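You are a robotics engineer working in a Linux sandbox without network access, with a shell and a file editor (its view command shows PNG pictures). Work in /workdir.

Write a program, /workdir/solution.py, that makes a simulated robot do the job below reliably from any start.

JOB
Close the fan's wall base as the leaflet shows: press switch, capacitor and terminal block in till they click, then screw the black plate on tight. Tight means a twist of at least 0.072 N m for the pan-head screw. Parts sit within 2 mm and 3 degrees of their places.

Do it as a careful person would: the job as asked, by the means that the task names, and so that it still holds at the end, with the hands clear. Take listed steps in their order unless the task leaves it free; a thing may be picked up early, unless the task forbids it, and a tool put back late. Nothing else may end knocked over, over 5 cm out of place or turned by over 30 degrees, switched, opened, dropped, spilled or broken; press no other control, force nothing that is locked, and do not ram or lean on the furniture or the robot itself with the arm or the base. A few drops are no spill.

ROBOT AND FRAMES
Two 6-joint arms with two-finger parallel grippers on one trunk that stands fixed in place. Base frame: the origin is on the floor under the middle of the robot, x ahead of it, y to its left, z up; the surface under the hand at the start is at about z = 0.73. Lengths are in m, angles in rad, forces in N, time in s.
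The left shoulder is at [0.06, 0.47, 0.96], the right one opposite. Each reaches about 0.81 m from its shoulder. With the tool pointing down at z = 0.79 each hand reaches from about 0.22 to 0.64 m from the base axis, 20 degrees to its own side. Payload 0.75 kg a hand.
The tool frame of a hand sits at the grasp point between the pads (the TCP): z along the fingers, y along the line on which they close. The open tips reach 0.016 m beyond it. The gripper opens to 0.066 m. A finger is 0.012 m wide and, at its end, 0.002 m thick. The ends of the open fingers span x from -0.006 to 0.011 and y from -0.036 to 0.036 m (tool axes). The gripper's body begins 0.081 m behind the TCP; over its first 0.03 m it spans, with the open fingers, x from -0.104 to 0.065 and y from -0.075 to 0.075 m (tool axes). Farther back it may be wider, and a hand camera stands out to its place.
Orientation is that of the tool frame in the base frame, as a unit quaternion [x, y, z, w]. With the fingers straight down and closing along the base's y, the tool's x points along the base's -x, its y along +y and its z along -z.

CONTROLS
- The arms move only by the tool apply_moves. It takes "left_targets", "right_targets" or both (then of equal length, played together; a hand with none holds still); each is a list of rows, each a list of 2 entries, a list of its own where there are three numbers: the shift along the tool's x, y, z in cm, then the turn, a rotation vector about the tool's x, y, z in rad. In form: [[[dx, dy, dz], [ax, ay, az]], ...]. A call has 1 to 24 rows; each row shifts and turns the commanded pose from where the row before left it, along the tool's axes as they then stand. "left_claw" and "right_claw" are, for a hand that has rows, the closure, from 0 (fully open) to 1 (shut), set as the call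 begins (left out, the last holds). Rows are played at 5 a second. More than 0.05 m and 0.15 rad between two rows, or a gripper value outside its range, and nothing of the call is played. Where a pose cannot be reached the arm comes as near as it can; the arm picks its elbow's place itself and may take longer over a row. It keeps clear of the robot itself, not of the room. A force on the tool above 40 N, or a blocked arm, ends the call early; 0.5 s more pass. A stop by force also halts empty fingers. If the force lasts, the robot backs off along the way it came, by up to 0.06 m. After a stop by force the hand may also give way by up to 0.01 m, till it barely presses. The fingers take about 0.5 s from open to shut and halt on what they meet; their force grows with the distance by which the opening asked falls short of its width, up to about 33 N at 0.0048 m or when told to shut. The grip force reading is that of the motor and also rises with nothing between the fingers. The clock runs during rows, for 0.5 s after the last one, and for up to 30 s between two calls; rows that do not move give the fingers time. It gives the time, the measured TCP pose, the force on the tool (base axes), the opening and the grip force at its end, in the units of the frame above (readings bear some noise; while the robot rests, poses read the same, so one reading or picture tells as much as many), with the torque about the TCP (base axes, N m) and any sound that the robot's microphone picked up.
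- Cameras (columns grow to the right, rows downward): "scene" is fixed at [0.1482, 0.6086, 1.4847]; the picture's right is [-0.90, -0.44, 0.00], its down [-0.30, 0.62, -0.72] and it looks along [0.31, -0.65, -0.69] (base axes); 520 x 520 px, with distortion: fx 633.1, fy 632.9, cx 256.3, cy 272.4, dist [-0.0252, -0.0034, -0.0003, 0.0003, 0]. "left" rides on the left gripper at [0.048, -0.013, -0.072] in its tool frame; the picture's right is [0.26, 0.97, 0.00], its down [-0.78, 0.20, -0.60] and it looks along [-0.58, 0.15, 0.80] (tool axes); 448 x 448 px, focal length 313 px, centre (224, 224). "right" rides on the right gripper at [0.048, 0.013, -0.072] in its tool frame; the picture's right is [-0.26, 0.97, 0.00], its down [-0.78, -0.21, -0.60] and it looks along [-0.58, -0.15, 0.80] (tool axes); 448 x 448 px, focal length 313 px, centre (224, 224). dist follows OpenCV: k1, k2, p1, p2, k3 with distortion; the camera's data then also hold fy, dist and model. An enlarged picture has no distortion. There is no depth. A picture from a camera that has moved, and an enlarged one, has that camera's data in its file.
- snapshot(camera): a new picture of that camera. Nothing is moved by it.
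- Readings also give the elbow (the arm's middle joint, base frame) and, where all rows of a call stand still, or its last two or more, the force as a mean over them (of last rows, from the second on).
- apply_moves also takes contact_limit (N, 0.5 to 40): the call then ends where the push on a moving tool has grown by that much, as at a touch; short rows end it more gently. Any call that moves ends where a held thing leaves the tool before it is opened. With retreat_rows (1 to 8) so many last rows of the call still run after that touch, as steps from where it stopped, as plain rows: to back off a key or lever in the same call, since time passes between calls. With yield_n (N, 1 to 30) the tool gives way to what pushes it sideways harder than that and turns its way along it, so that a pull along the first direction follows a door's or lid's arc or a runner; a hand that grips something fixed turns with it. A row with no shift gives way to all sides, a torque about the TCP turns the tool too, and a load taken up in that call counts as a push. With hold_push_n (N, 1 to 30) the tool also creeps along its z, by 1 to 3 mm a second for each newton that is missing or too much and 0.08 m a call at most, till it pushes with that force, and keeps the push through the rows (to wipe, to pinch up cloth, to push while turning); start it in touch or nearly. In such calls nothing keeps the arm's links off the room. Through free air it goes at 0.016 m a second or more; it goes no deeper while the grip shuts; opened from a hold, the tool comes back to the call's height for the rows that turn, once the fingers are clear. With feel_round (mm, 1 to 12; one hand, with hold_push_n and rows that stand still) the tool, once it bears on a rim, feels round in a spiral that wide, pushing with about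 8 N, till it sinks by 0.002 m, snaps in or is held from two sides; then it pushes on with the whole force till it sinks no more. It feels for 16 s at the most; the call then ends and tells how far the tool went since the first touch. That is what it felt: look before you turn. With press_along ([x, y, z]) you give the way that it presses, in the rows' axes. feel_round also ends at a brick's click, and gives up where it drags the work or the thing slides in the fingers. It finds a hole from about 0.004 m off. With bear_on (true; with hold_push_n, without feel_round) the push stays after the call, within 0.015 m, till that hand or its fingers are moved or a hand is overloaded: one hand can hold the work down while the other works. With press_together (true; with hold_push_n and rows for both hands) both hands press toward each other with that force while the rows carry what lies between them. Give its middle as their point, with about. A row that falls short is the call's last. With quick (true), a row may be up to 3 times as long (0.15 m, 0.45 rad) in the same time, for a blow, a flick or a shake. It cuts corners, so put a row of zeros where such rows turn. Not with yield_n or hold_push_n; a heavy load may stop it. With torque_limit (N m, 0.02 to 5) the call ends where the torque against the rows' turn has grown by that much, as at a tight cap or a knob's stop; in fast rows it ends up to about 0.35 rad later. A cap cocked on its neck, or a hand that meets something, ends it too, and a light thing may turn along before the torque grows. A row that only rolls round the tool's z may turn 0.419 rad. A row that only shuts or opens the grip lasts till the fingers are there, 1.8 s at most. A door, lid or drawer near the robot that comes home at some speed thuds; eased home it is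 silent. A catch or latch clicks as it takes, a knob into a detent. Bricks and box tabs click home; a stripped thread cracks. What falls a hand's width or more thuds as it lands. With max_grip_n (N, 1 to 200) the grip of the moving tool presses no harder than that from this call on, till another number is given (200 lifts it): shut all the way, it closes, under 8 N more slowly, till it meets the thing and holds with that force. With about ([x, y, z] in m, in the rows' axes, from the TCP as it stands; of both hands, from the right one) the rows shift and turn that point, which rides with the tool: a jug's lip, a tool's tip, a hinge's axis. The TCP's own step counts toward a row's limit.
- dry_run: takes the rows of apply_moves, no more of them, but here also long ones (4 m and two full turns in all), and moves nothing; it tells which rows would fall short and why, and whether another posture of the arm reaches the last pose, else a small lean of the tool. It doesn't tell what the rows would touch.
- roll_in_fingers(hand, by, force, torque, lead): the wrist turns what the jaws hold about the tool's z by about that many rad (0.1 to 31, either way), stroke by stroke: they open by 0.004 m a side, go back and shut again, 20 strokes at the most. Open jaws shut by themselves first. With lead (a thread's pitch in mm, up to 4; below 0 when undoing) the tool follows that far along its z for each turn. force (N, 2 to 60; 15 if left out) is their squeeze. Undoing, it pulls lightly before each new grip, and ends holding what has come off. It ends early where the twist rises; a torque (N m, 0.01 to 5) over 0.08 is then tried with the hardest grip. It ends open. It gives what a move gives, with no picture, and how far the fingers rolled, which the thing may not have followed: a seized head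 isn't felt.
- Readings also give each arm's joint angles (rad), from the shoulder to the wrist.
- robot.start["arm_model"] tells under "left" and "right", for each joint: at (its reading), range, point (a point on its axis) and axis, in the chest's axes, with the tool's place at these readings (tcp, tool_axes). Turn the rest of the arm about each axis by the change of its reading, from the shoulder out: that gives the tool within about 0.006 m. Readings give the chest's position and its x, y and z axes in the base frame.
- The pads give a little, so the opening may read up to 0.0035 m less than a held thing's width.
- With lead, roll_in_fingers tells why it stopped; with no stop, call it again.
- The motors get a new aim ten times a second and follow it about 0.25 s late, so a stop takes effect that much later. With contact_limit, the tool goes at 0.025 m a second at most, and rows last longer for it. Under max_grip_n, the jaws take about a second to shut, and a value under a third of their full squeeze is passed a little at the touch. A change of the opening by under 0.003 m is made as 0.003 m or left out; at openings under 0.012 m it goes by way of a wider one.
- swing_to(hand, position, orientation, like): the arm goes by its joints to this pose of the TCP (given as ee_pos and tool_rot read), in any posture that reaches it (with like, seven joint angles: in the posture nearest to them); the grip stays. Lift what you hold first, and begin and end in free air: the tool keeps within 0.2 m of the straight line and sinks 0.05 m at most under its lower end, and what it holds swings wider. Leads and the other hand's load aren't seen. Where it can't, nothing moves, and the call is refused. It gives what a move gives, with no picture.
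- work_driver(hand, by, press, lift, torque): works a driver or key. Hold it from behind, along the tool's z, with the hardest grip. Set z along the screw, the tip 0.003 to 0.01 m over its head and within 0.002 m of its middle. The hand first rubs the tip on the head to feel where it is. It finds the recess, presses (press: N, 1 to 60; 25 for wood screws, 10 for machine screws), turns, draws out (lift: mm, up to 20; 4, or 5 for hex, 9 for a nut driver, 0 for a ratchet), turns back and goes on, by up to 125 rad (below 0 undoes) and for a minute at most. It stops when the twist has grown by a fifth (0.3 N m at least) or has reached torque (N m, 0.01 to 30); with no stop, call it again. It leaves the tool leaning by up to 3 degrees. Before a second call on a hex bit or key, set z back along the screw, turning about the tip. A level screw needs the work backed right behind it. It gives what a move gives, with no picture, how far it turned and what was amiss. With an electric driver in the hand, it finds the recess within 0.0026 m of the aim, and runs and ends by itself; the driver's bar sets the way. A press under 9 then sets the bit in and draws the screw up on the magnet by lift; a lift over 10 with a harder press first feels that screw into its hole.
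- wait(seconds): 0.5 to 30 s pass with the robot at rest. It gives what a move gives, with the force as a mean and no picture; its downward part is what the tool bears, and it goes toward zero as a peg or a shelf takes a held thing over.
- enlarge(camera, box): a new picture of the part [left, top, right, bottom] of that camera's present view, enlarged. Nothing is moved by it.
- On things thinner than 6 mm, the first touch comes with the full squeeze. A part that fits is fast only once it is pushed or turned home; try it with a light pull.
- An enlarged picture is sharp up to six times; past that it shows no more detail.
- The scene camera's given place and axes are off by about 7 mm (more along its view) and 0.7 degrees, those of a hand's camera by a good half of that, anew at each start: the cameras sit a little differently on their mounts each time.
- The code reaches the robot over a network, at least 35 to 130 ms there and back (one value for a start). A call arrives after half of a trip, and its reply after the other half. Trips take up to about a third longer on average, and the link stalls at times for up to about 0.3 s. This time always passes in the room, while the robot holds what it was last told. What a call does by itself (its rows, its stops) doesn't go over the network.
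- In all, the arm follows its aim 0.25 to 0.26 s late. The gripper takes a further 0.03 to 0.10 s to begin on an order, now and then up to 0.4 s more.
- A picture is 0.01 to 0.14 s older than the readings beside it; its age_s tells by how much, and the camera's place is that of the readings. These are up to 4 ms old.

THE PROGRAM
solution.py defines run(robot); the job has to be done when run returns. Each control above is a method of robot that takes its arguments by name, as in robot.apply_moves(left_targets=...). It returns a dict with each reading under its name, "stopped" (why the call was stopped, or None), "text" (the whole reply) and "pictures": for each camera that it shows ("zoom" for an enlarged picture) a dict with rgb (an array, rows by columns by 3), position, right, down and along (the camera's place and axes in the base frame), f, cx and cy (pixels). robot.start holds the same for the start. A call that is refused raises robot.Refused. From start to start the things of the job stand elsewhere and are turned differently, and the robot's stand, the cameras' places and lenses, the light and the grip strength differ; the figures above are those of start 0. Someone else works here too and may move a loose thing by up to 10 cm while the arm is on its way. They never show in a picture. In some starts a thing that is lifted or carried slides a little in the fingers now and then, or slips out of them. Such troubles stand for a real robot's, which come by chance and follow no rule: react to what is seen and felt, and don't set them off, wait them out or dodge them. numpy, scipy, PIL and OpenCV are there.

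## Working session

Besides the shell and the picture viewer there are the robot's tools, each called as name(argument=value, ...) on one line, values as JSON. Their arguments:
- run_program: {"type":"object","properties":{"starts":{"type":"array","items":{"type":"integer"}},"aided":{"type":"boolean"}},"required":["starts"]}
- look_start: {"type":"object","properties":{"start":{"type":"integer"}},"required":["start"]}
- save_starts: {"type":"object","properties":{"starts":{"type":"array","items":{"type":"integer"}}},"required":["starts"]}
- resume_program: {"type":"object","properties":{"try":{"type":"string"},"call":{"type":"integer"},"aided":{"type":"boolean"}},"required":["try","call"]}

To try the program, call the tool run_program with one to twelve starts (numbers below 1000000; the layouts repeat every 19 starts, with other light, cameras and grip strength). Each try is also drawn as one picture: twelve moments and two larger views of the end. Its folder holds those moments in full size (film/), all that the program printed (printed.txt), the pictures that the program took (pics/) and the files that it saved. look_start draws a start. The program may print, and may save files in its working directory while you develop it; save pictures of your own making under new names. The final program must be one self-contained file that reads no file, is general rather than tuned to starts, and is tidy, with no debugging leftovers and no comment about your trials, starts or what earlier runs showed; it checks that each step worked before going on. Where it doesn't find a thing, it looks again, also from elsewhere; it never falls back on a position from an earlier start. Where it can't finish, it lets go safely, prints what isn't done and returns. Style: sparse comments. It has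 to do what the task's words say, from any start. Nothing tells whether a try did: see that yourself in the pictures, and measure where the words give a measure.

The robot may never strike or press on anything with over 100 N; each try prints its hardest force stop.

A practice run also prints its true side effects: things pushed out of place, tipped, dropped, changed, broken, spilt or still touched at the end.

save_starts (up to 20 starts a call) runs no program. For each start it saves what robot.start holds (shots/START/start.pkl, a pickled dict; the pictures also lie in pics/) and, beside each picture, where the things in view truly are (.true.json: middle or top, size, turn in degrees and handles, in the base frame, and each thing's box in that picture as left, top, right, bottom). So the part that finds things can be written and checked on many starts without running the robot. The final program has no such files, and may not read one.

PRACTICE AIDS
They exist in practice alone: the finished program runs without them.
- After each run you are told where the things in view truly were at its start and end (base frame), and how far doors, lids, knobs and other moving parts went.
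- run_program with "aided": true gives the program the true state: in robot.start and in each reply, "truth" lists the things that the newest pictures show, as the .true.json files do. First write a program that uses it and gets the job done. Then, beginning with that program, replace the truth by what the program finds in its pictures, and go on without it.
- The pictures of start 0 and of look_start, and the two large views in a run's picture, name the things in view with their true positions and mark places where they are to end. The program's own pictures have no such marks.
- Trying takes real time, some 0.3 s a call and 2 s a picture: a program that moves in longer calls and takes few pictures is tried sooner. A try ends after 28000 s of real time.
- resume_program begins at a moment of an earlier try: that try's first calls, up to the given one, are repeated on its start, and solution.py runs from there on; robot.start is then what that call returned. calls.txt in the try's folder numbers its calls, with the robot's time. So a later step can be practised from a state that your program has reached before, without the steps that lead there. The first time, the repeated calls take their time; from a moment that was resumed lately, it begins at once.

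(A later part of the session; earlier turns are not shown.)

```bash
cd /workdir; cat lib/i_plate.py; cat lib/b_arm.py
```

```text
# The plate, which the right arm handles. Its frame is the housing's once it is in place.

PLATE_MIDDLE = Z * PLATE_TOP * MM
LEANS = np.arange(-45, 46, 5) * DEG


def plate_edges(view, T):
    return [("dark", silhouette(view, T, LID, 5 * MM * view.scale(carry(T, PLATE_MIDDLE)))[0]), LID_EDGES[1]]


def label_edges(view, T):
    return LID_EDGES[1:]


def far_plate_edges(view, T):
    """The edges of a plate in the housing that the rim does not hide."""
    edge = LID_EDGES[0][1]
    away = (np.cross(Z, edge[:, 3:]) * unit(carry(inv(T), view.pose[:3, 3]) - edge[:, :3])).sum(1) > 0.15
    return [("dark", edge[away]), LID_EDGES[1]]


def fit_plate(views, T, sigmas, widest, edges=plate_edges):
    """Fit the plate, whose spread is given about its middle."""
    lever = np.eye(6)
    lever[:3, 3:] = np.cross(PLATE_MIDDLE, np.eye(3)).T
    return fit(edges, views, T, lever @ np.diag(sigmas) ** 2 @ lever.T, np.geomspace(widest, 0.7 * MM, 8))


def grips_across(spot, across):
    """Tool poses with the fingertips at a spot given in mm, closing along a level direction, at many leans."""
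    return np.array([frame(np.array(spot) * MM, leaning(across + np.pi / 2, lean, roll)) @ frame(-TIP)
                     for lean in LEANS for roll in (0, np.pi)])


class Plate:
    def __init__(self, bench):
        self.bench, self.rig, self.arm = bench, bench.rig, bench.rig.right
        self.hold = None

    def spot(self, near):
        """Look for the plate about a place."""
        shot = self.rig.look(self.arm, near, 0.3)
        view = shot.whole()
        poses = [flat_frame(*near[:2], yaw, near[2] - PLATE_TOP * MM) for yaw in np.arange(0, 360, 5) * DEG]
        guess, score = match_level(view, LID[:1], "dark", poses, PLATE_TOP * MM, 0.12, 3 * MM)
        fits = [fit_plate([view], guess, (0.005, 0.005, 0.003 * k, 0.03 * k, 0.03 * k, 0.05), (5 + 3 * k) * MM) for k in (1, 5)]
        pose, _, share = max(fits, key=lambda result: result[2])
        keep(self.rig, shot, "plate", pose=pose)  # dbg
        log("plate spot", twist(pose), "score %.2f share %.2f" % (score, share))  # dbg
        return pose if share > 0.5 else None

    def locate(self):
        rig, bench = self.rig, self.bench
        places = [carry(rig.board, (x, y, 0.012)) for x, y in ((-0.03, -0.28), (-0.1, -0.22), (0.06, -0.3), (-0.08, -0.38))]
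        places += [carry(rig.housing, (x, y, z)) for x, y, z in ((0, 0, 0.064), (0, -0.15, 0.04), (-0.12, -0.05, 0.02), (0.12, -0.05, 0.02))]
        if bench.plate is not None:
            middle = carry(bench.plate, PLATE_MIDDLE)
            bench.plate = None
            bench.chart()
            places.insert(0, np.r_[middle[:2], min(middle[2], rig.world.level(middle + drum(55, (0,))).max() + 3 * MM)])
        for place in places:
            pose = self.spot(place)
            if pose is not None:
                views = [rig.look(self.arm, carry(pose, PLATE_MIDDLE), 0.24, side=side).whole() for side in ((-0.5, -0.5, 1), (0.3, 0.6, 1))]
                fits = [fit_plate(views, pose, np.array((0.005, 0.005, 0.008, 0.08, 0.08, 0.03)) * k, 6 * MM * k) for k in (1, 2.5)]
                pose, _, share = fits[int(fits[1][2] > fits[0][2] + 0.1)]
                label = max(fit_plate([view], pose, (2 * MM, 2 * MM, MM, 0.01, 0.01, 0.01), 3 * MM, label_edges)[2] for view in views)
                log("plate", twist(pose) * 1000, "share %.2f label %.2f" % (share, label))  # dbg
                if share > 0.38 and share + label > 1.2:
                    bench.plate = pose
                    bench.chart()
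                    return
        raise Trouble("the plate is nowhere to be seen")

    def grip_for(self, poses):
        """The grip on the hanger that suits these poses of the plate best, and its width."""
        grips = np.vstack([grips_across((0, 10, 65), across) for across in (0, np.pi / 2)])
        widths = np.repeat([0.03, 0.05], len(grips) // 2)
        slack = np.min([self.arm.slack(moved(pose @ grips, Z * rise)) for pose in poses for rise in (0, 0.07)], 0)
        room = np.min([self.rig.world.rooms(pose @ grips, WIDEST)[1] for pose in poses], 0)
        ease = np.where((slack > 0.03) & (room > 4 * MM), np.minimum(slack, 0.2) + 0.2 * grips[:, 2, 2] ** 2 - 2 * widths, -1)
        log("plate grip", ease.max(), np.arccos(np.clip(-grips[ease.argmax(), 2, 2], -1, 1)) / DEG, widths[ease.argmax()])  # dbg
        return (grips[ease.argmax()], widths[ease.argmax()]) if ease.max() > -1 else None

    def check_hold(self):
        shot = Shot(self.rig, self.arm)
        view, expected = shot.whole(), shot.tool @ self.hold
        fits = [fit_plate([view], expected, np.array((MM, 2 * MM, MM, 0.05, 0.015, 0.02)) * k, 5 * MM * k) for k in (1, 3)]
        pose, _, share = fits[int(fits[1][2] > fits[0][2] + 0.1)]
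        keep(self.rig, shot, "platehold", pose=pose)  # dbg
        log("plate hold", twist(inv(expected) @ pose) * 1000, "share %.2f gap %.1f" % (share, self.arm.gap / MM))  # dbg
        if share < 0.5 or self.arm.gap < 0.025:
            raise Trouble("the plate has slipped")
        self.hold = inv(shot.tool) @ pose
        self.arm.held = carry(self.hold, LID[0][::4, :3])

    def pick(self, grip, width):
        rig, arm, bench = self.rig, self.arm, self.bench
        rig.travel(arm, moved(bench.plate @ grip, Z * 0.05), gap=width + 0.015)
        rig.glide(arm, moved(bench.plate @ grip, Z * 0.018), pace=10 * MM, rest=1)
        pose, _, share = fit_plate([Shot(rig, arm).whole()], bench.plate, (2 * MM, 2 * MM, MM, 0.01, 0.01, 0.015), 4 * MM)
        log("plate pregrasp", twist(inv(bench.plate) @ pose) * 1000, share)  # dbg
        if share < 0.5:
            raise Trouble("the plate is not where it was")
        if rig.lower(arm, carry(pose @ grip, TIP), within=1.2 * MM) > 4 * MM:
            raise Trouble("the fingers do not get round the plate's hanger")
        rig.jaws(arm, 0.0)
        if abs(arm.gap - width) > 4.5 * MM:
            raise Trouble("the fingers did not close on the plate's hanger")
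        self.hold, bench.plate = inv(arm.pose()) @ pose, None
        bench.chart()
        rig.rise(arm, 0.07)
        self.check_hold()

    def let_go(self):
        rig, arm = self.rig, self.arm
        self.forget()
        rig.jaws(arm, arm.gap + 0.015)
        rig.rise(arm)

    def resting(self, yaw):
        """The plate's pose on the free end of the board."""
        return self.rig.board @ flat_frame(0, -0.29, yaw, (BOARD_TOP - BOSS_TOP) * MM)

    def put_down(self, yaw):
        rig, arm = self.rig, self.arm
        tool = self.resting(yaw) @ inv(self.hold)
        rig.travel(arm, moved(tool, Z * 0.04))
        rig.glide(arm, tool, pace=6 * MM, free=False)
        self.let_go()

    def get_free(self):
        """After a mishap: lay the plate down if it is still held, else note where it was lost."""
        if self.hold is None:
            return
        if self.arm.gap > 0.02:
            self.rig.rise(self.arm, 0.03)
            self.put_down(yaw_of(inv(self.rig.board) @ self.arm.pose() @ self.hold))
        self.forget()

    def forget(self):
        if self.hold is not None:
            self.bench.plate, self.hold, self.arm.held = self.arm.pose() @ self.hold, None, None

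    def take_up(self):
        """Lift the plate in a grip that suits the housing, if need be by way of the board's free end."""
        for _ in range(3):
            self.locate()
            grip = self.grip_for([self.bench.plate, self.rig.housing])
            if grip:
                return self.pick(*grip)
            for yaw in sorted(np.arange(-180, 180, 30) * DEG, key=abs):
                grip = self.grip_for([self.bench.plate, self.resting(yaw)])
                if grip:
                    break
            else:
                break
            self.pick(*grip)
            self.put_down(yaw)
        raise Trouble("the plate cannot be gripped where it lies")

    def lay_on(self):
        rig, arm, bench = self.rig, self.arm, self.bench
        rig.park(rig.left)
        if bench.plate is None or norm((inv(rig.housing) @ bench.plate)[:2, 3]) > 0.1:
            bench.find_housing(arm)
        self.take_up()
        rig.travel(arm, moved(rig.housing, Z * 0.04) @ inv(self.hold))
        if not any(self.sink() for _ in range(3)):
            raise Trouble("the plate does not go in between the rim")
        self.let_go()
        if not self.lies_in():
            raise Trouble("the plate does not lie inside the rim")

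    def sink(self):
        """Lower the held plate into the housing. Tells if it went in; if not, it is lifted again."""
        rig, arm = self.rig, self.arm
        self.check_hold()
        goal = rig.housing
        for _ in range(5):
            rig.glide(arm, moved(goal, Z * 0.02) @ inv(self.hold))
            rig.glide(arm, moved(goal, Z * 0.012) @ inv(self.hold), pace=4 * MM, rest=1)
            off = twist(inv(goal) @ arm.pose() @ self.hold)
            log("plate hover", off * 1000)  # dbg
            if abs(off[5]) < 0.005 and norm(off[3:5]) < 0.015:
                break
        middle, seated = carry(self.hold, PLATE_MIDDLE), arm.joints(goal @ inv(self.hold))
        rig.settle(arm, carry(goal, PLATE_MIDDLE + Z * 9 * MM), middle, 0.6 * MM)
        rig.settle(arm, carry(goal, PLATE_MIDDLE + Z * 5.5 * MM), middle, 0.6 * MM, 3, 0.3)
        log("plate low", twist(inv(rig.housing) @ arm.pose() @ self.hold) * 1000)  # dbg
        rig.lean_on(arm, np.outer((2, 5), -Z), middle, seated, 2)
        for sideways, highest in ((2, 1.5), (3.5, 1.8), (None, 3)):
            log("plate lean", twist(inv(rig.housing) @ arm.pose() @ self.hold) * 1000)  # dbg
            if carry(arm.pose(), middle)[2] < TABLE + (PLATE_TOP + highest) * MM:
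                rig.lean_on(arm, -Z * 2, middle)
                return True
            if sideways:
                rig.wiggle(arm, 4, middle, seated, sideways)
        rig.rise(arm, 0.035, 5 * MM)
        return False

    def lies_in(self):
        """See from three sides whether the plate lies down inside the rim."""
        rig, bench = self.rig, self.bench
        views, sights = [], []
        rig.unsettle(2 * MM, 0.01, MM)
        for side in ((-1, 0, 1), (0.6, -0.7, 1), (0.4, 0.8, 1)):
            shot = rig.look(self.arm, carry(rig.housing, PLATE_MIDDLE), 0.24, side=side, avoid=sights)
            views.append(shot.whole())
            sights.append(views[-1].pose[:3, 2])
            rig.register(shot, lambda view, T: CLOSED_EDGES[:1])
            views[-1].pose = inv(rig.housing) @ views[-1].pose
            keep_view(views[-1], "seat", LID_EDGES[0][1][:, :3])  # dbg
        pose, _, share = fit_plate(views, np.eye(4), (2 * MM, 2 * MM, 3 * MM, 0.05, 0.05, 0.02), 4 * MM, far_plate_edges)
        heights = carry(pose, LID_EDGES[0][1][:, :3])[:, 2] / MM - PLATE_TOP
        log("plate seat", twist(pose) * 1000, "share %.2f heights %.1f %.1f" % (share, heights.min(), heights.max()))  # dbg
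        bench.closed = share > 0.5 and heights.max() < 4.6
        bench.plate = None if bench.closed else rig.housing @ pose
        bench.chart()
        rig.park(self.arm)
        return bench.closed
# The arms

LOW = np.array([-3.054, -1.815, 0.42, -3.054, 0.25, -3.054])
HIGH = np.array([3.054, 1.2217, 3.1067, 3.054, 2.199, 3.054])
STIFFNESS = np.array([200, 360, 330, 105, 100, 25.0])
SAG = np.array([0, 2.8, 3.0, 9.5, 9.8, 18]) * 1e-3
STICTION = np.array([5.3, 7, 9, 2.5, 2.2, 4.5]) * 1e-3
CREEP = np.array([0.04, 0.025, 0.06, 0.1, 0.06, 0.025])
UPPER_ARM, FOREARM, HAND = np.array([0.05955, 0, 0.3]), 0.3, 0.1997
MOUNTS = {"left": (0.0483, -0.0128, -0.0729, -0.5440, -0.4187, 1.2639),
          "right": (0.0483, 0.0128, -0.0726, -0.4487, -0.5825, 1.7595)}
WIDEST = 0.066
LIMB_POINTS = 9
TIP = np.array([3.7, 0, 15.4]) * MM
DOWN = np.diag([-1.0, 1, -1])


def leaning(toward, lean, roll=0.0):
    """Tool axes: pointing down, leaning toward a heading, rolled about the fingers."""
    return rot(Z * toward) @ rot(-Y * lean) @ DOWN @ rot(Z * roll)


class Arm:
    """Kinematics and servo model of one arm. Its joint vectors are the motors' readings."""

    def __init__(self, side, start):
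        self.side = side
        self.sign = -1.0 if side == "left" else 1.0
        self.shoulder = np.array(start["chest position"]) + (0.06, -0.47 * self.sign, 0)
        self.mount = from_twist(np.array(MOUNTS[side]))
        self.errors = np.r_[np.zeros(13), 0.2 * self.sign, 0, -3.3 * self.sign, -0.8, 0, 0] * 1e-3
        self.white, self.f = np.ones(3, np.float32), start["pictures"][side]["f"]
        self.drift, self.lead = np.zeros(6), np.zeros(6)
        self.held, self.squeezing, self.lens_match = None, False, 0.0
        self.q = self.reading(start)
        self.command = self.q.copy()
        self.read(start)

    def chain(self, q):
        """Joint axes, points on them and the tool's pose."""
        R, p = np.eye(3), self.shoulder
        axes, points = [], []
        links = (0 * Z, UPPER_ARM, FOREARM * Z, 0 * Z, 0 * Z, HAND * Z)
        for a, axis, link in zip(q, (self.sign * Z, Y, Y, self.sign * Z, Y, self.sign * Z), links):
            axes.append(R @ axis)
            points.append(p)
            R = R @ rot(axis * a)
            p = p + R @ link
        return np.array(axes), np.array(points), frame(p, R)

    def jacobian(self, q, point=(0, 0, 0)):
        axes, points, T = self.chain(q)
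        return np.c_[np.cross(axes, carry(T, point) - points), axes].T

    def weight(self, q):
        """Gravity's torque on each joint."""
        axes, p, T = self.chain(q)
        mass = np.array([0, 0.79, 0.32, 0.41, 0.115, 0.6])
        centres = np.array([p[0], p[1] + 0.68 * (p[2] - p[1]), p[2] + 0.35 * (p[3] - p[2]), p[2] + 0.84 * (p[3] - p[2]),
                            p[3] + 0.047 * T[:3, 2], carry(T, (-0.022, 0, -0.09))])
        moment = np.cumsum((mass[:, None] * centres)[::-1], 0)[::-1] - np.cumsum(mass[::-1])[::-1, None] * p
        return -9.81 * (moment[:, 1] * axes[:, 0] - moment[:, 0] * axes[:, 1])

    def solve(self, T):
        """True joint angles for one or many poses, NaN beyond reach."""
        R = T[..., :3, :3]
        w = T[..., :3, 3] - HAND * R[..., 2] - self.shoulder - self.errors[18] * Z
        a, b, crank = norm(UPPER_ARM), FOREARM, np.arctan2(UPPER_ARM[0], UPPER_ARM[2])
        cosine = ((w ** 2).sum(-1) - a * a - b * b) / (2 * a * b)
        bend = np.arccos(np.where(abs(cosine) <= 1, cosine, np.nan))
        pan = np.arctan2(w[..., 1], w[..., 0])
        rise = np.arctan2(norm(w[..., :2]), w[..., 2]) - np.arctan2(b * np.sin(bend), a + b * np.cos(bend))
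        pitch = rise + bend
        along = np.stack([np.cos(pan) * np.sin(pitch), np.sin(pan) * np.sin(pitch), np.cos(pitch)], -1)
        across = np.stack([-np.sin(pan), np.cos(pan), 0 * pan], -1)
        M = np.stack([np.cross(across, along), across, along], -2) @ R
        return np.stack([self.sign * pan, rise - crank, bend + crank, self.sign * np.arctan2(M[..., 1, 2], M[..., 0, 2]),
                         np.arccos(np.clip(M[..., 2, 2], -1, 1)), self.sign * np.arctan2(M[..., 2, 1], -M[..., 2, 0])], -1)

    def slack(self, T):
        """How far the poses lie from the nearest joint limit; negative beyond reach."""
        q = self.solve(T) - self.errors[:6]
        return np.nan_to_num(np.minimum(q - LOW, HIGH - q).min(-1), nan=-1.0)

    def joints(self, T):
        if self.slack(T) < 0:
            raise Trouble(f"a place is beyond the {self.side} arm's reach")
        q = self.solve(T)
        return q - self.errors[:6] - self.errors[6:12] * self.weight(q - self.errors[:6])

    def pose(self, q=None, errors=None):
        """Where the tool truly is at these readings."""
        q = self.q if q is None else q
        e = self.errors if errors is None else errors
        return moved(self.chain(q + e[:6] + e[6:12] * self.weight(q))[2], e[18] * Z)

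    def limbs(self, q):
        """Points along the middle of the forearm and the wrist."""
        _, p, T = self.chain(q + self.errors[:6])
        return np.vstack([np.linspace(p[2], p[3], LIMB_POINTS - 2), p[3] + np.outer([0.04, 0.08], T[:3, 2])])

    def lens(self, errors=None):
        return moved(from_twist((self.errors if errors is None else errors)[12:18]) @ moved(self.mount, -TIP), TIP)

    def reading(self, reply):
        """The coarse joint readings, sharpened with the tool's reading."""
        q = np.delete(reply[self.side + "_joint angles"], 2)
        T = self.chain(q)[2]
        turn = (Rotation.from_quat(reply[self.side + "_tool_rot"]) * Rotation.from_matrix(T[:3, :3].T)).as_rotvec()
        weights = np.repeat([8, 0.5], 3)
        miss = np.r_[reply[self.side + "_ee_pos"] - T[:3, 3], turn] * weights
        J = self.jacobian(q) * weights[:, None]
        return q + np.linalg.solve(J.T @ J + np.eye(6), J.T @ miss)

    def read(self, reply):
        q = self.reading(reply)
        self.q, self.lead = q, np.clip(self.lead + self.q - q, -self.band(q), self.band(q))
        self.gap, self.force = reply[self.side + "_finger_gap"], np.array(reply[self.side + "_contact_force"])

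    def band(self, q):
        """How far a command leads each joint before friction lets it move."""
        return STICTION + np.array([0, 0.9e-3, 0, 0, 0, 0]) * abs(self.weight(q))

    def aim(self, q, way=0):
        """The command under which the joints come to rest at q, each arriving the given way."""
        return q - SAG * self.weight(q) + way * self.band(q) + self.drift

    def bearing(self, q, force, point):
        """The command under which a point of the tool, held up at q, bears on with about a force."""
        give = self.jacobian(q, point)[:3].T @ force / STIFFNESS
        return self.aim(q, np.sign(give) * np.minimum(abs(give) / 0.002, 1)) + give

    def rows_to(self, command):
        """How many rows it takes to get to a command."""
        if np.array_equal(command[:5], self.command[:5]):
            return 1 + int(abs(command[5] - self.command[5]) / 0.4)
        step = twist(inv(self.chain(self.command)[2]) @ self.chain(command)[2])
        return 1 + int(max(norm(step[:3]) / 0.04, norm(step[3:]) / 0.12))

    def shift_for(self, step, point):
        """The plain shift of the command that carries a point of the tool by a small step."""
        slope, J, band = np.linalg.inv(self.jacobian(self.command))[:, :3], self.jacobian(self.q, point), self.band(self.q)
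        best = step
        for pitch in (1.2, 0.4, 0.12):
            shifts = best + pitch * MM * np.array(list(itertools.product(range(-7, 8), repeat=3)))
            lead = self.lead + shifts @ slope.T
            going = (lead - (1 - CREEP) * np.clip(lead, -band, band)) @ J.T
            cost = norm(going[:, :3] - step) + 0.012 * norm(going[:, 3:]) + 0.03 * norm(shifts - step)
            best = shifts[cost.argmin()]
        return best

    def learn(self, share):
        """After a free move: note how far the command has drifted from the servo model."""
        self.drift = np.clip(self.drift + share * (self.command - self.lead - self.aim(self.q)), -0.04, 0.04)
```

```bash
cd /workdir; for f in lib/[a-y]_*.py; do grep -n '.\{131,\}' $f | grep -v "# dbg" | sed "s|^|$f:|"; done; cat mk.py; cat ed.py
```

```text
lib/f_rig.py:97:                rows[arm] += [(twist(inv(a) @ b).reshape(2, 3) * [[100], [1]]).round(8).tolist() for a, b in zip(poses, poses[1:])]
lib/f_rig.py:226:        reply = self.robot.apply_moves(**{arm.side + "_targets": [STILL] * 6}, hold_push_n=push, feel_round=width / MM, press_along=down.tolist())
lib/f_rig.py:331:                goals = [moved(arm.pose(), 0.04 * unit(np.array(way))) for way in itertools.product((-1, 0, 1), (-1, 0, 1), (0, 1))]
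lib/f_rig.py:332:                self.glide(arm, max(goals, key=lambda T: self.clearance(arm, arm.joints(T)) if arm.slack(T) > 0 else -1), pace=8 * MM)
lib/f_rig.py:385:        k, rolls, farther = (grid.ravel() for grid in np.meshgrid(range(len(sights)), np.arange(0, 360, 15) * DEG, (0, 0.04, 0.08, 0.14)))
lib/g_bench.py:101:        solids += [carry(rig.housing, drum(3, (PLATE_TOP,), *boss)) for boss in BOSSES] if anywhere else [carry(rig.housing, SHELL)]
lib/g_bench.py:104:        covered = view.mask(solids, 2 * MM * scale) | (x < 0.2) | (x > self.home[0, 3] + 0.27) | (y > max(self.home[1, 3] + 0.57, rig.board[1, 3] + 0.43))
lib/h_hand.py:61:        spots = spots[(np.ptp(world.level(rings), axis=1) < MM) & (levels.max(1) < spots[:, 2] + MM) & (spots[:, 2] < TABLE + 0.012) & safe]
lib/h_hand.py:62:        crowd = np.maximum(0, world.level(spots[:, None] + np.vstack([drum(r, (0,)) for r in (45, 70, 110)]), world.wide) - spots[:, 2:])
lib/h_hand.py:70:        """The thing's pose, a grip on it, where to put it on the way to a goal (None for the goal itself), and how easy that is."""
lib/h_hand.py:142:            seen, share = max((seen, share), kind.search_in_fingers([view], pose, shot.tool, spread), key=lambda result: result[1])
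lib/h_hand.py:191:        margins = arm.slack(tools) / 0.2, arm.slack(moved(tools, Z * 0.045)) / 0.2, rig.world.room(tools, arm.gap + OPENING) / (5 * MM) + 1
lib/i_plate.py:55:        places += [carry(rig.housing, (x, y, z)) for x, y, z in ((0, 0, 0.064), (0, -0.15, 0.04), (-0.12, -0.05, 0.02), (0.12, -0.05, 0.02))]
lib/i_plate.py:64:                views = [rig.look(self.arm, carry(pose, PLATE_MIDDLE), 0.24, side=side).whole() for side in ((-0.5, -0.5, 1), (0.3, 0.6, 1))]
lib/i_plate.py:65:                fits = [fit_plate(views, pose, np.array((0.005, 0.005, 0.008, 0.08, 0.08, 0.03)) * k, 6 * MM * k) for k in (1, 2.5)]
lib/i_plate.py:67:                label = max(fit_plate([view], pose, (2 * MM, 2 * MM, MM, 0.01, 0.01, 0.01), 3 * MM, label_edges)[2] for view in views)
lib/i_screws.py:60:            seen, _, share = fit(lambda *_: HOLE_EDGES, [view], guess, spread_of(MM, 0.01), np.array([0.6, 0.4, 0.3, 0.2]) * MM, floor=0.01)
lib/i_screws.py:103:        """Feel the held screw into a hole, trying round it from a first heading. Tells if it went in; if not, it is lifted again."""
lib/i_screws.py:247:            if rig.settle(arm, np.r_[pose[:2, 3], floor + level], np.array([(2 if last else 0.7) * MM, 0, TIP[2]]), height=1.2) > 2 * MM:
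lib/j_job.py:164:                rig.lean_on(arm, np.outer((5, 15, np.clip(force, 20, 30)), -Z), start=arm.joints(moved(arm.pose(), -Z * 5 * MM)), rows=2)
"""mk.py [--final] [extra files]: concatenates lib/[a-y]_*.py (+extras) into solution.py (or OUT=...)"""
import sys,glob,re,os
args=sys.argv[1:]; final='--final' in args; args=[a for a in args if a!='--final']
ck=[a for a in args if a.endswith('.ck')]; args=[a for a in args if a not in ck]
files=sorted(glob.glob('/workdir/lib/[a-y]_*.py'))+([] if final else ['/workdir/lib/z_dev.py'])+args
out='\n'.join(open(f).read().rstrip('\n')+'\n\n' for f in files)
import base64
if not final: out+='STATE=%r\n'%(base64.b64encode(open(ck[0],'rb').read()) if ck else None)
if final: out=''.join(l for l in out.splitlines(True) if not l.rstrip().endswith('# dbg'))
open(os.environ.get('OUT','/workdir/solution.py'),'w').write(out.rstrip('\n')+'\n')
def sub(p,*pairs):
    p='/workdir/lib/'+p if '/' not in p else p; s=open(p).read()
    for a,b in zip(pairs[::2],pairs[1::2]):
        assert s.count(a)==1,(p,a,s.count(a)); s=s.replace(a,b)
    open(p,'w').write(s)
def redef(p,name,text):
    """replace a def/class (by its header start) with text"""
    p='/workdir/lib/'+p if '/' not in p else p; L=open(p).read().split('\n'); i=[k for k,l in enumerate(L) if l.lstrip().startswith(name)]; assert len(i)==1,(name,i); i=i[0]
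    ind=len(L[i])-len(L[i].lstrip()); j=i+1
    while j<len(L) and (not L[j].strip() or len(L[j])-len(L[j].lstrip())>ind): j+=1
    while not L[j-1].strip(): j-=1
    if not text.strip():
        while j<len(L) and not L[j].strip(): j+=1
        L[i:j]=[]
    else: L[i:j]=text.strip('\n').split('\n')
    open(p,'w').write('\n'.join(L).rstrip('\n')+'\n')
```

```bash
cd /workdir; cat lib/a_geom.py lib/d_things.py lib/e_world.py; sed -n 1,118p lib/c_vision.py;  sed -n 240,303p lib/c_vision.py
```

```text
"""Closes the fan's wall base: three parts pressed in, the plate laid on and screwed tight."""
import itertools
import re

import cv2
import numpy as np
from scipy.linalg import block_diag
from scipy.spatial.transform import Rotation

MM = 1e-3
DEG = np.pi / 180
X, Y, Z = np.eye(3)
TABLE = 0.73


class Trouble(Exception):
    """A step that did not work."""


class OutOfReach(Trouble):
    """An arm cannot get to a place."""


# Geometry

def rot(v):
    return cv2.Rodrigues(np.asarray(v, float))[0]


def frame(p=(0, 0, 0), R=np.eye(3)):
    T = np.eye(4)
    T[:3, :3], T[:3, 3] = R, p
    return T


def flat_frame(x, y, yaw=0.0, z=TABLE):
    return frame((x, y, z), rot(Z * yaw))


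def from_twist(x):
    return frame(x[:3], rot(x[3:]))


def twist(T):
    return np.r_[T[:3, 3], Rotation.from_matrix(T[:3, :3]).as_rotvec()]


def inv(T):
    return np.linalg.inv(T)


def carry(T, points):
    return np.asarray(points) @ np.swapaxes(T[..., :3, :3], -1, -2) + (T[:3, 3] if T.ndim == 2 else T[:, None, :3, 3])


def moved(T, by):
    T = T.copy()
    T[..., :3, 3] += by
    return T


def blend(A, B, share):
    return A @ from_twist(twist(inv(A) @ B) * share)


def yaw_of(T):
    return np.arctan2(T[1, 0], T[0, 0])


def norm(v):
    return np.linalg.norm(v, axis=-1)


def unit(v):
    return v / (norm(v)[..., None] + 1e-12)


def angle(a, b):
    return np.arccos(np.clip((unit(a) * unit(b)).sum(-1), -1, 1))


def wrap(a):
    return (a + np.pi) % (2 * np.pi) - np.pi


def heading(a):
    return np.array([np.cos(a), np.sin(a), 0.0])


def box(xs, ys, zs):
    """Corners of a box given in mm."""
    return np.array(list(itertools.product(xs, ys, zs))) * MM


def drum(radius, zs, x=0, y=0, n=24):
    """Corners of an upright cylinder given in mm."""
    a = np.arange(n) * 2 * np.pi / n
    return np.vstack([np.c_[x + radius * np.cos(a), y + radius * np.sin(a), np.full(n, z)] for z in zs]) * MM


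def line(a, b, n):
    """Points and tangents along a straight edge given in mm."""
    a, b = np.array(a) * MM, np.array(b) * MM
    return np.c_[a + (b - a) * ((np.arange(n) + 0.5) / n)[:, None], np.tile(unit(b - a), (n, 1))]


def arc(centre, radius, n, start=0.0, end=2 * np.pi):
    a = start + (end - start) * (np.arange(n) + 0.5) / n
    return np.c_[(centre + radius * np.c_[np.cos(a), np.sin(a), 0 * a]) * MM, -np.sin(a), np.cos(a), 0 * a]


def outline(corners, n):
    return np.vstack([line(a, b, n) for a, b in zip(corners, np.roll(corners, -1, 0))])


def oblong(x, y, z, half_x, half_y, n):
    return outline([(x + a * half_x, y + b * half_y, z) for a, b in ((1, -1), (1, 1), (-1, 1), (-1, -1))], n)


def reverse(edges):
    return edges * [1, 1, 1, -1, -1, -1]

# The things of the job. The housing's frame lies on the table under the middle of its rim, y toward the wide end.

RIM, BOSS_TOP, SEAT_FLOOR = 62, 57, 30
BOSSES = ((-43, 92), (43, 92), (-22, -98), (22, -98))


def pear(inset, z, n=1):
    """Edges along the housing's outline, inset by some mm."""
    wide, narrow = np.array([0, 60.5, z]), np.array([0, -84.5, z])
    slant = np.arcsin(24 / 145)
    right, left, R, r = heading(-slant), heading(np.pi + slant), 68 - inset, 44 - inset
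    return np.vstack([arc(wide, R, 30 * n, -slant, np.pi + slant), line(wide + R * left, narrow + r * left, 18 * n),
                      arc(narrow, r, 18 * n, np.pi + slant, 2 * np.pi - slant),
                      line(narrow + r * right, wide + R * right, 18 * n)])


SHELL = np.vstack([pear(0, RIM)[:, :3], pear(2, 19)[:, :3]])


def open_housing_edges(filled):
    edges = [pear(0, RIM, 2)]
    for x, y in BOSSES:
        edges += [arc(np.array([x, y, BOSS_TOP]), 6.5, 16), reverse(arc(np.array([x, y, BOSS_TOP]), 4, 14))]
    for y, offset in ((60.5, 11.5), (6, 12.5), (-48, 14.5))[filled:]:
        edges += [reverse(oblong(0, y + side * offset, SEAT_FLOOR, 3, 3, 3)) for side in (-1, 1)]
    return np.vstack(edges)


def find_shell(view, expected, spread, unsure):
    """A rough pose of the housing from its outline."""
    turns = np.arange(-2.5, 2.6, 0.25 if spread[5, 5] > 0.01 else 0.5) * min(np.sqrt(spread[5, 5]), 0.15)
    lifts = np.arange(-2, 3) * min(np.sqrt(spread[2, 2]), 0.012)
    guess = expected
    for window in (min(3 * unsure + 0.01, 0.2), 0.012):
        poses = [flat_frame(*guess[:2, 3], yaw_of(expected) + a, TABLE + z) for a in turns for z in lifts]
        guess, _ = match_level(view, [SHELL], "grey", poses, RIM * MM, window)
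    return fit(lambda v, T: [("grey", *silhouette(v, T, [SHELL]))], [view], expected, spread, np.array([7, 5, 3]) * MM, guess)[0]


BOARD_TOP, STRIP_TOP, STAND_TOP = 9, 19, 29
PLANK = box((-95, 95), (-445, 415), (0, BOARD_TOP))
STRIP = box((-18, 8), (182.5, 327.5), (BOARD_TOP, STRIP_TOP))
STAND = box((42, 68), (177, 203), (BOARD_TOP, STAND_TOP))
STAND_HOLE = np.array([55, 190, STAND_TOP])


def board_edges(view, T):
    """The board's upper edges that face away from the camera, and the holes in its fixtures."""
    rim = oblong(0, -15, BOARD_TOP, 95, 430, 70)
    rim = rim[(np.cross(Z, rim[:, 3:]) * (carry(inv(T), view.pose[:3, 3]) - rim[:, :3])).sum(1) > 0]
    holes = [arc(np.array([-5, 195 + 40 * i, STRIP_TOP]), 2.6, 10) for i in range(4)] + [arc(STAND_HOLE, 3.9, 12)]
    return [("light", rim[abs(rim[:, 1]) > 0.15]), ("dark", np.vstack(holes))]


HOLES = [drum(3, (STRIP_TOP,), -5, 195 + 40 * i) for i in range(4)] + [drum(4, (STAND_TOP,), *STAND_HOLE[:2])]
DRIVER = [box((-66, -58), (186, 290), (14, 24)), box((-79, -45), (286, 395), (BOARD_TOP, 40))]
FIXTURES = [PLANK, STRIP, STAND, *DRIVER, box((-86, -38), (330, 370), (15,)), box((-11, 11), (128, 142), (39,)),
            *(drum(13, (39,), side * x, y) for side in (-1, 1) for x, y in ((72, 60), (46, -103)))]
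INSIDE = [pear(0, 24)[:, :3], box((-14, 14), (-150, -128), (55,)), *(drum(6.5, (BOSS_TOP,), *boss) for boss in BOSSES),
          box((-21, 21), (39, 82), (38,)), box((-12, 12), (-72, 28), (38,))]


PLATE_TOP = 60
HANGER = box((-15, 15), (-15, 35), (PLATE_TOP, 75))
LID = [np.vstack([pear(3.5, z)[:, :3] for z in (BOSS_TOP, PLATE_TOP)]), HANGER]
LID_EDGES = [("dark", pear(3.5, PLATE_TOP, 2)), ("light", oblong(0, 80, 60.3, 15, 28, 12))]
CLOSED_EDGES = [("light", pear(0, RIM, 2)), ("dark", pear(3.1, RIM - 1.2, 2)), LID_EDGES[1]]
# What stands in the way

def hull_points(corners, spacing):
    """Points on the faces of a box."""
    low, high = corners.min(0), corners.max(0)
    grid = np.array(list(itertools.product(*(np.linspace(a, b, 2 + int((b - a) / spacing)) for a, b in zip(low, high)))))
    return grid[(np.isclose(grid, low) | np.isclose(grid, high)).any(1)]


def finger_points(gap):
    """Points on the fingers' ends, and on the rest of them."""
    ends, rest = [], []
    for side in (-1, 1):
        sections = finger_sections(gap, side)
        rings = np.concatenate([sections, (sections[:, [0, 1, 3, 2]] + sections[:, [1, 3, 2, 0]]) / 2], 1)
        ends += list(np.linspace(rings[0], rings[1], 12))
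        rest += list(rings[1:]) + list((rings[1:-1] + rings[2:]) / 2)
    return np.vstack(ends), np.vstack(rest)


GRIPPER = (box((-27, 20), (-75, 75), (-81, -112)), box((-104, -58), (-32, 32), (-90, -135)),
           box((40, 64), (-24, 24), (-70, -92)))
BODY = np.vstack([hull_points(corners, 0.016) for corners in GRIPPER])
BULK = np.vstack([*GRIPPER, box((4,), (-25, 25), (10, -35))])


class World:
    """A map of heights over the table."""

    ORIGIN, CELLS = np.array([0.0, -0.8]), (1600, 1000)

    def __init__(self):
        self.heights = np.full(self.CELLS, TABLE, np.float32)
        self.add(box((0, 185), (-600, 600), (855,)))
        self.ground = self.heights
        self.finish()

    def cells(self, points):
        return (points[..., :2] - self.ORIGIN) / MM

    def add(self, corners, wall=0, up=Z):
        """Raise the map to the top of a convex solid, which faces up, or of a wall of some mm along its outline."""
        uv = self.cells(corners)
        low = np.clip(uv.min(0) - wall - 2, 0, None).astype(int)
        patch = self.heights[low[1]:max(int(uv[:, 1].max()) + wall + 3, 0), low[0]:max(int(uv[:, 0].max()) + wall + 3, 0)]
        if patch.size:
            mask, hull = np.zeros(patch.shape, np.uint8), cv2.convexHull(np.round((uv - low) * 8).astype(np.int32))
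            if wall:
                cv2.polylines(mask, [hull], True, 1, wall - 1, shift=3)
            else:
                cv2.fillConvexPoly(mask, hull, 1, shift=3)
            x, y = (self.ORIGIN[i] + (low[i] + np.arange(patch.shape[1 - i])) * MM for i in (0, 1))
            top = ((corners @ up).max() - up[0] * x - up[1] * y[:, None]) / up[2]
            np.maximum(patch, top, out=patch, where=mask > 0)

    def finish(self):
        self.near, self.wide = (cv2.dilate(self.heights, np.ones((n, n), np.uint8)) for n in (3, 13))
        return self

    def level(self, points, heights=None):
        uv = np.clip(self.cells(points) + 0.5, 0, np.array(self.CELLS[::-1]) - 1).astype(int)
        return (self.heights if heights is None else heights)[uv[..., 1], uv[..., 0]]

    def above(self, points, wide=False):
        return points[..., 2] - self.level(points, self.wide if wide else self.near)

    def rooms(self, tools, gap):
        """The height over the map of the fingers' ends, and of the rest of the gripper, at these poses."""
        ends, rest = finger_points(gap)
        return self.above(carry(tools, ends)).min(1), self.above(carry(tools, np.vstack([rest, BODY])), True).min(1)

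    def room(self, tools, gap):
        ends, rest = self.rooms(tools, gap)
        return np.minimum(ends, rest - 4 * MM)

    def hides(self, point, sights):
        """Which sights to a point the map blocks."""
        return (self.above(point - sights[:, None] * np.arange(24, 120, 3)[:, None] * MM, True) < 0).any(1)
# Pictures

def sample(image, uv):
    flat = np.asarray(uv, np.float32).reshape(-1, 2)
    grid = np.vstack([flat, np.zeros((512 - len(flat) % 512, 2), np.float32)]).reshape(-1, 512, 2)
    values = cv2.remap(image, grid, None, cv2.INTER_LINEAR, borderMode=cv2.BORDER_REPLICATE)
    return values.reshape((-1,) + image.shape[2:])[:len(flat)].reshape(uv.shape[:-1] + image.shape[2:])


def blur(image, sigma):
    return cv2.GaussianBlur(image, (0, 0), sigma)


def finger_sections(gap, side):
    """Corners of a finger's cross-sections, from its tip to its root, in the tool's frame."""
    sections = ((15.4, -1.2, 8.6, 0, 2.4), (-25, -16, 16.8, 4, 19.8), (-42, -22, 21, 6, 27), (-50, -25, 27, 6.5, 29),
                (-58, -27, 28, 7, 30), (-81, -24, 22, 8, 32))
    return np.array([box((x0, x1), side * (np.array((y0, y1)) + gap / 2 / MM), (z,)) for z, x0, x1, y0, y1 in sections])


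TONES = {
    "light": lambda r, g, b, level: (b / level) ** 1.3,
    "dark": lambda r, g, b, level: -((r + g + b) / 3 / level) ** 1.3,
    "grey": lambda r, g, b, level: np.clip(np.log((b + 12) / (r + 12)), -0.45, -0.05) * 2.5,
    "yellow": lambda r, g, b, level: (r + g - 2.8 * b) / 2 / level,
    "blue": lambda r, g, b, level: (b - r) / level,
    "any": lambda r, g, b, level: np.log(np.dstack([r + 20, b + 20, ((b + 15) / (r + 15)) ** 1.5])) * 0.6,
}


class View:
    """A picture with its camera's pose."""

    def __init__(self, picture, pose, white=1.0):
        self.rgb = picture["rgb"].astype(np.float32) / white
        self.size = len(self.rgb)
        self.f = picture["f"]
        self.centre = np.array([picture["cx"], picture["cy"]]) - 0.5
        self.pose = pose
        self.hidden = np.zeros(self.rgb.shape[:2], np.uint8)
        self.tones = {}

    def tone(self, name):
        if name not in self.tones:
            self.tones[name] = TONES[name](*cv2.split(blur(self.rgb, 0.8)), blur(self.rgb.mean(2), 9) + 15)
        return self.tones[name]

    def detail(self, points):
        """How sharply the picture changes at some points."""
        if "detail" not in self.tones:
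            scale = self.scale(points.mean(0)) * MM
            slope = np.gradient(blur(self.tone("any"), 0.2 * scale), axis=(0, 1))
            self.tones["detail"] = blur(np.minimum(np.sqrt(np.square(slope).sum((0, 3))) * scale, 0.5), 0.7 * scale)
        return sample(self.tones["detail"], self.project(points))

    def local(self, points):
        return (points - self.pose[:3, 3]) @ self.pose[:3, :3]

    def project(self, points):
        v = self.local(points)
        return self.centre + self.f * v[..., :2] / np.maximum(v[..., 2:], 0.004)

    def scale(self, point):
        """Pixels per metre at a point."""
        return self.f / max(self.local(point)[2], 0.01)

    def rays(self, uv):
        v = (np.asarray(uv) - self.centre) / self.f
        return np.concatenate([v, np.ones(v.shape[:-1] + (1,))], -1) @ self.pose[:3, :3].T

    def on_level(self, uv, z):
        rays = self.rays(uv)
        return self.pose[:3, 3] + rays * (z - self.pose[2, 3]) / np.minimum(rays[..., 2:], -1e-3)

    def mask(self, solids, grow=0):
        mask = np.zeros_like(self.hidden)
        for corners in solids:
            uv = np.clip(self.project(corners), -2e4, 2e4)
            cv2.fillConvexPoly(mask, cv2.convexHull(np.round(uv * 8).astype(np.int32)), 1, shift=3)
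        if grow >= 1:
            mask = cv2.dilate(mask, cv2.getStructuringElement(cv2.MORPH_ELLIPSE, (2 * int(grow) + 1,) * 2))
        return mask

    def coloured(self, solids, low, high):
        """The share of the solids' pixels whose ratio of blue to red lies in a range."""
        r, _, b = self.rgb[self.mask(solids) > self.hidden].T + 5
        return ((b > low * r) & (b < high * r)).sum() / (len(r) + 20)

    def hide_fingers(self, tool, gap, margin):
        pieces = [carry(tool, s[i:i + 2].reshape(-1, 3))
                  for s in (finger_sections(gap, -1), finger_sections(gap, 1)) for i in range(4)]
        self.hidden = self.mask(pieces, 2 + min(margin * self.f / 0.09, 25))

    def shows(self, uv, border=1):
        inside = (uv.min(-1) >= border) & (uv.max(-1) < self.size - 1 - border)
        u = np.clip(uv, 0, self.size - 1).astype(int)
        return inside & (self.hidden[u[..., 1], u[..., 0]] == 0)

    def find_edges(self, points, tangents, tone, reach):
        """Where, across each edge, the tone rises most toward its left; with normals and strengths."""
        uv = self.project(points)
        along = unit(self.project(points + 1e-4 * tangents) - uv)
        normal = np.c_[along[:, 1], -along[:, 0]]
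        steps = np.linspace(-reach - 1, reach + 1, int(min(4 * reach, 40)) + 5)
        across = uv[:, None] + normal[:, None] * steps[:, None]
        profile = sum(sample(self.tone(tone), across + k * along[:, None]) for k in (-1.2, 0, 1.2)) / 3
        spacing = steps[1] - steps[0]
        rise, steps = (profile[:, 2:] - profile[:, :-2]) / (2 * spacing), steps[1:-1]
        rise = norm(rise) if rise.ndim == 3 else rise
        peaks = (rise[:, 1:-1] >= rise[:, 2:]) & (rise[:, 1:-1] >= rise[:, :-2])
        k = np.argmax(peaks * rise[:, 1:-1] * np.exp(-0.5 * (steps[1:-1] / reach) ** 2), 1) + 1
        i = np.arange(len(k))
        a, b, c = rise[i, k - 1], rise[i, k], rise[i, k + 1]
        offset = steps[k] + spacing * np.clip(0.5 * (a - c) / np.minimum(a - 2 * b + c, -1e-9), -1, 1)
        found = uv + normal * offset[:, None]
        return found, normal, b * peaks[i, k - 1] * self.shows(found)


                best = score.max(), moved(T, np.array([u - n, v - n, 0]) * pitch)
    return best[1], best[0]


def edge_maps(view, tone, centre, pitch, half):
    """How plainly the tone rises in each of 16 directions, on a grid of pixels round a point."""
    step = pitch * view.scale(centre)
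    uv = view.project(centre) + step * np.dstack(np.meshgrid(*[np.arange(-half, half + 1)] * 2))
    image = np.atleast_3d(sample(blur(view.tone(tone), 0.6 * step), uv))
    slope = np.stack(np.gradient(image, axis=(0, 1))[::-1], -1)
    size, seen = np.sqrt((slope ** 2).sum((2, 3))), cv2.erode(view.shows(uv).astype(np.uint8), np.ones((3, 3)))
    maps = []
    for a in np.arange(16) * np.pi / 8:
        rise = slope @ heading(a)[:2]
        rise = norm(rise) if image.shape[2] > 1 else np.maximum(rise[..., 0], 0)
        plain = np.where(seen, (rise / (size + 1e-6)) ** 6 * size / (size + 0.05), 0.3)
        maps.append(blur(plain.astype(np.float32), 0.7))
    return maps


def match(views, edges, poses, size, window, pitch):
    """Shift each pose through a window; gives the scores and the poses that lie best on the views' edges, best first."""
    centre, n = poses[0][:3, 3], int(norm(np.array(window)) / pitch) + 1
    half = n + int(size / pitch)
    shifts = np.stack(np.meshgrid(*[np.arange(-w, w + 1e-6, 1.5 * pitch) for w in window]), -1).reshape(-1, 3)
    totals = np.zeros((len(poses), len(shifts)), np.float32)
    for view in views:
        maps, origin, step = {}, view.project(centre), pitch * view.scale(centre)
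        column, row = np.clip(np.round((view.project(centre + shifts) - origin) / step) + n, 0, 2 * n).astype(int).T
        for T, total in zip(poses, totals):
            score, count = np.zeros((2 * n + 1,) * 2, np.float32), 0
            for tone, E in edges(view, T):
                if tone not in maps:
                    maps[tone] = edge_maps(view, tone, centre, pitch, half)
                a, b = (view.project(carry(T, E[:, :3] + k * E[:, 3:])) for k in (0, 1e-4))
                ways = np.round(np.arctan2(a[:, 0] - b[:, 0], b[:, 1] - a[:, 1]) * 8 / np.pi).astype(int)
                for (u, v), way in zip(np.clip(np.round((a - origin) / step) + half, n, 2 * half - n).astype(int), ways):
                    score += maps[tone][way % 16][v - n:v + n + 1, u - n:u + n + 1]
                count += len(E)
            total += cv2.dilate(score, np.ones((3, 3)))[row, column] / (count + 4) / len(views)
    best = [(total.max(), moved(T, shifts[total.argmax()])) for T, total in zip(poses, totals)]
    return sorted(best, key=lambda item: -item[0])


def peaks(response, floor, apart):
    """Pixels where a response is at its highest, the strongest first."""
    v, u = np.nonzero((response > floor) & (response == cv2.dilate(response, np.ones((int(apart) | 1,) * 2))))
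    return np.c_[u, v][np.argsort(-response[v, u])]


def blobs(view, tone, sigma, covered):
    """Pixels where a tone stands out from its surroundings."""
    image, seen = view.tone(tone), (1 - (view.hidden | covered)).astype(np.float32)
    near, far = (blur(image * seen, s) / (blur(seen, s) + 0.01) for s in (sigma, 2.5 * sigma))
    return peaks((near - far) * (blur(seen, sigma) > 0.6), 0.08, 3 * sigma)


def specks(view, sigma, covered):
    """Pixels where something small and grey glitters."""
    down, right = np.gradient(view.tone("any"), axis=(0, 1))
    weight = cv2.erode(1 - (view.hidden | covered), np.ones((5, 5))) / (np.sqrt((down ** 2 + right ** 2).sum(2)) + 0.05)
    a, b, c = (blur((u * v).sum(2) * weight, sigma) for u, v in ((down, down), (down, right), (right, right)))
    grey = blur(view.tone("grey"), 0.7 * sigma) - blur(view.tone("grey"), 3 * sigma)
    return peaks(((a + c) / 2 - np.hypot((a - c) / 2, b)) * np.clip(0.3 + 4 * grey, 0.05, 1), 0.012, 5 * sigma)
```

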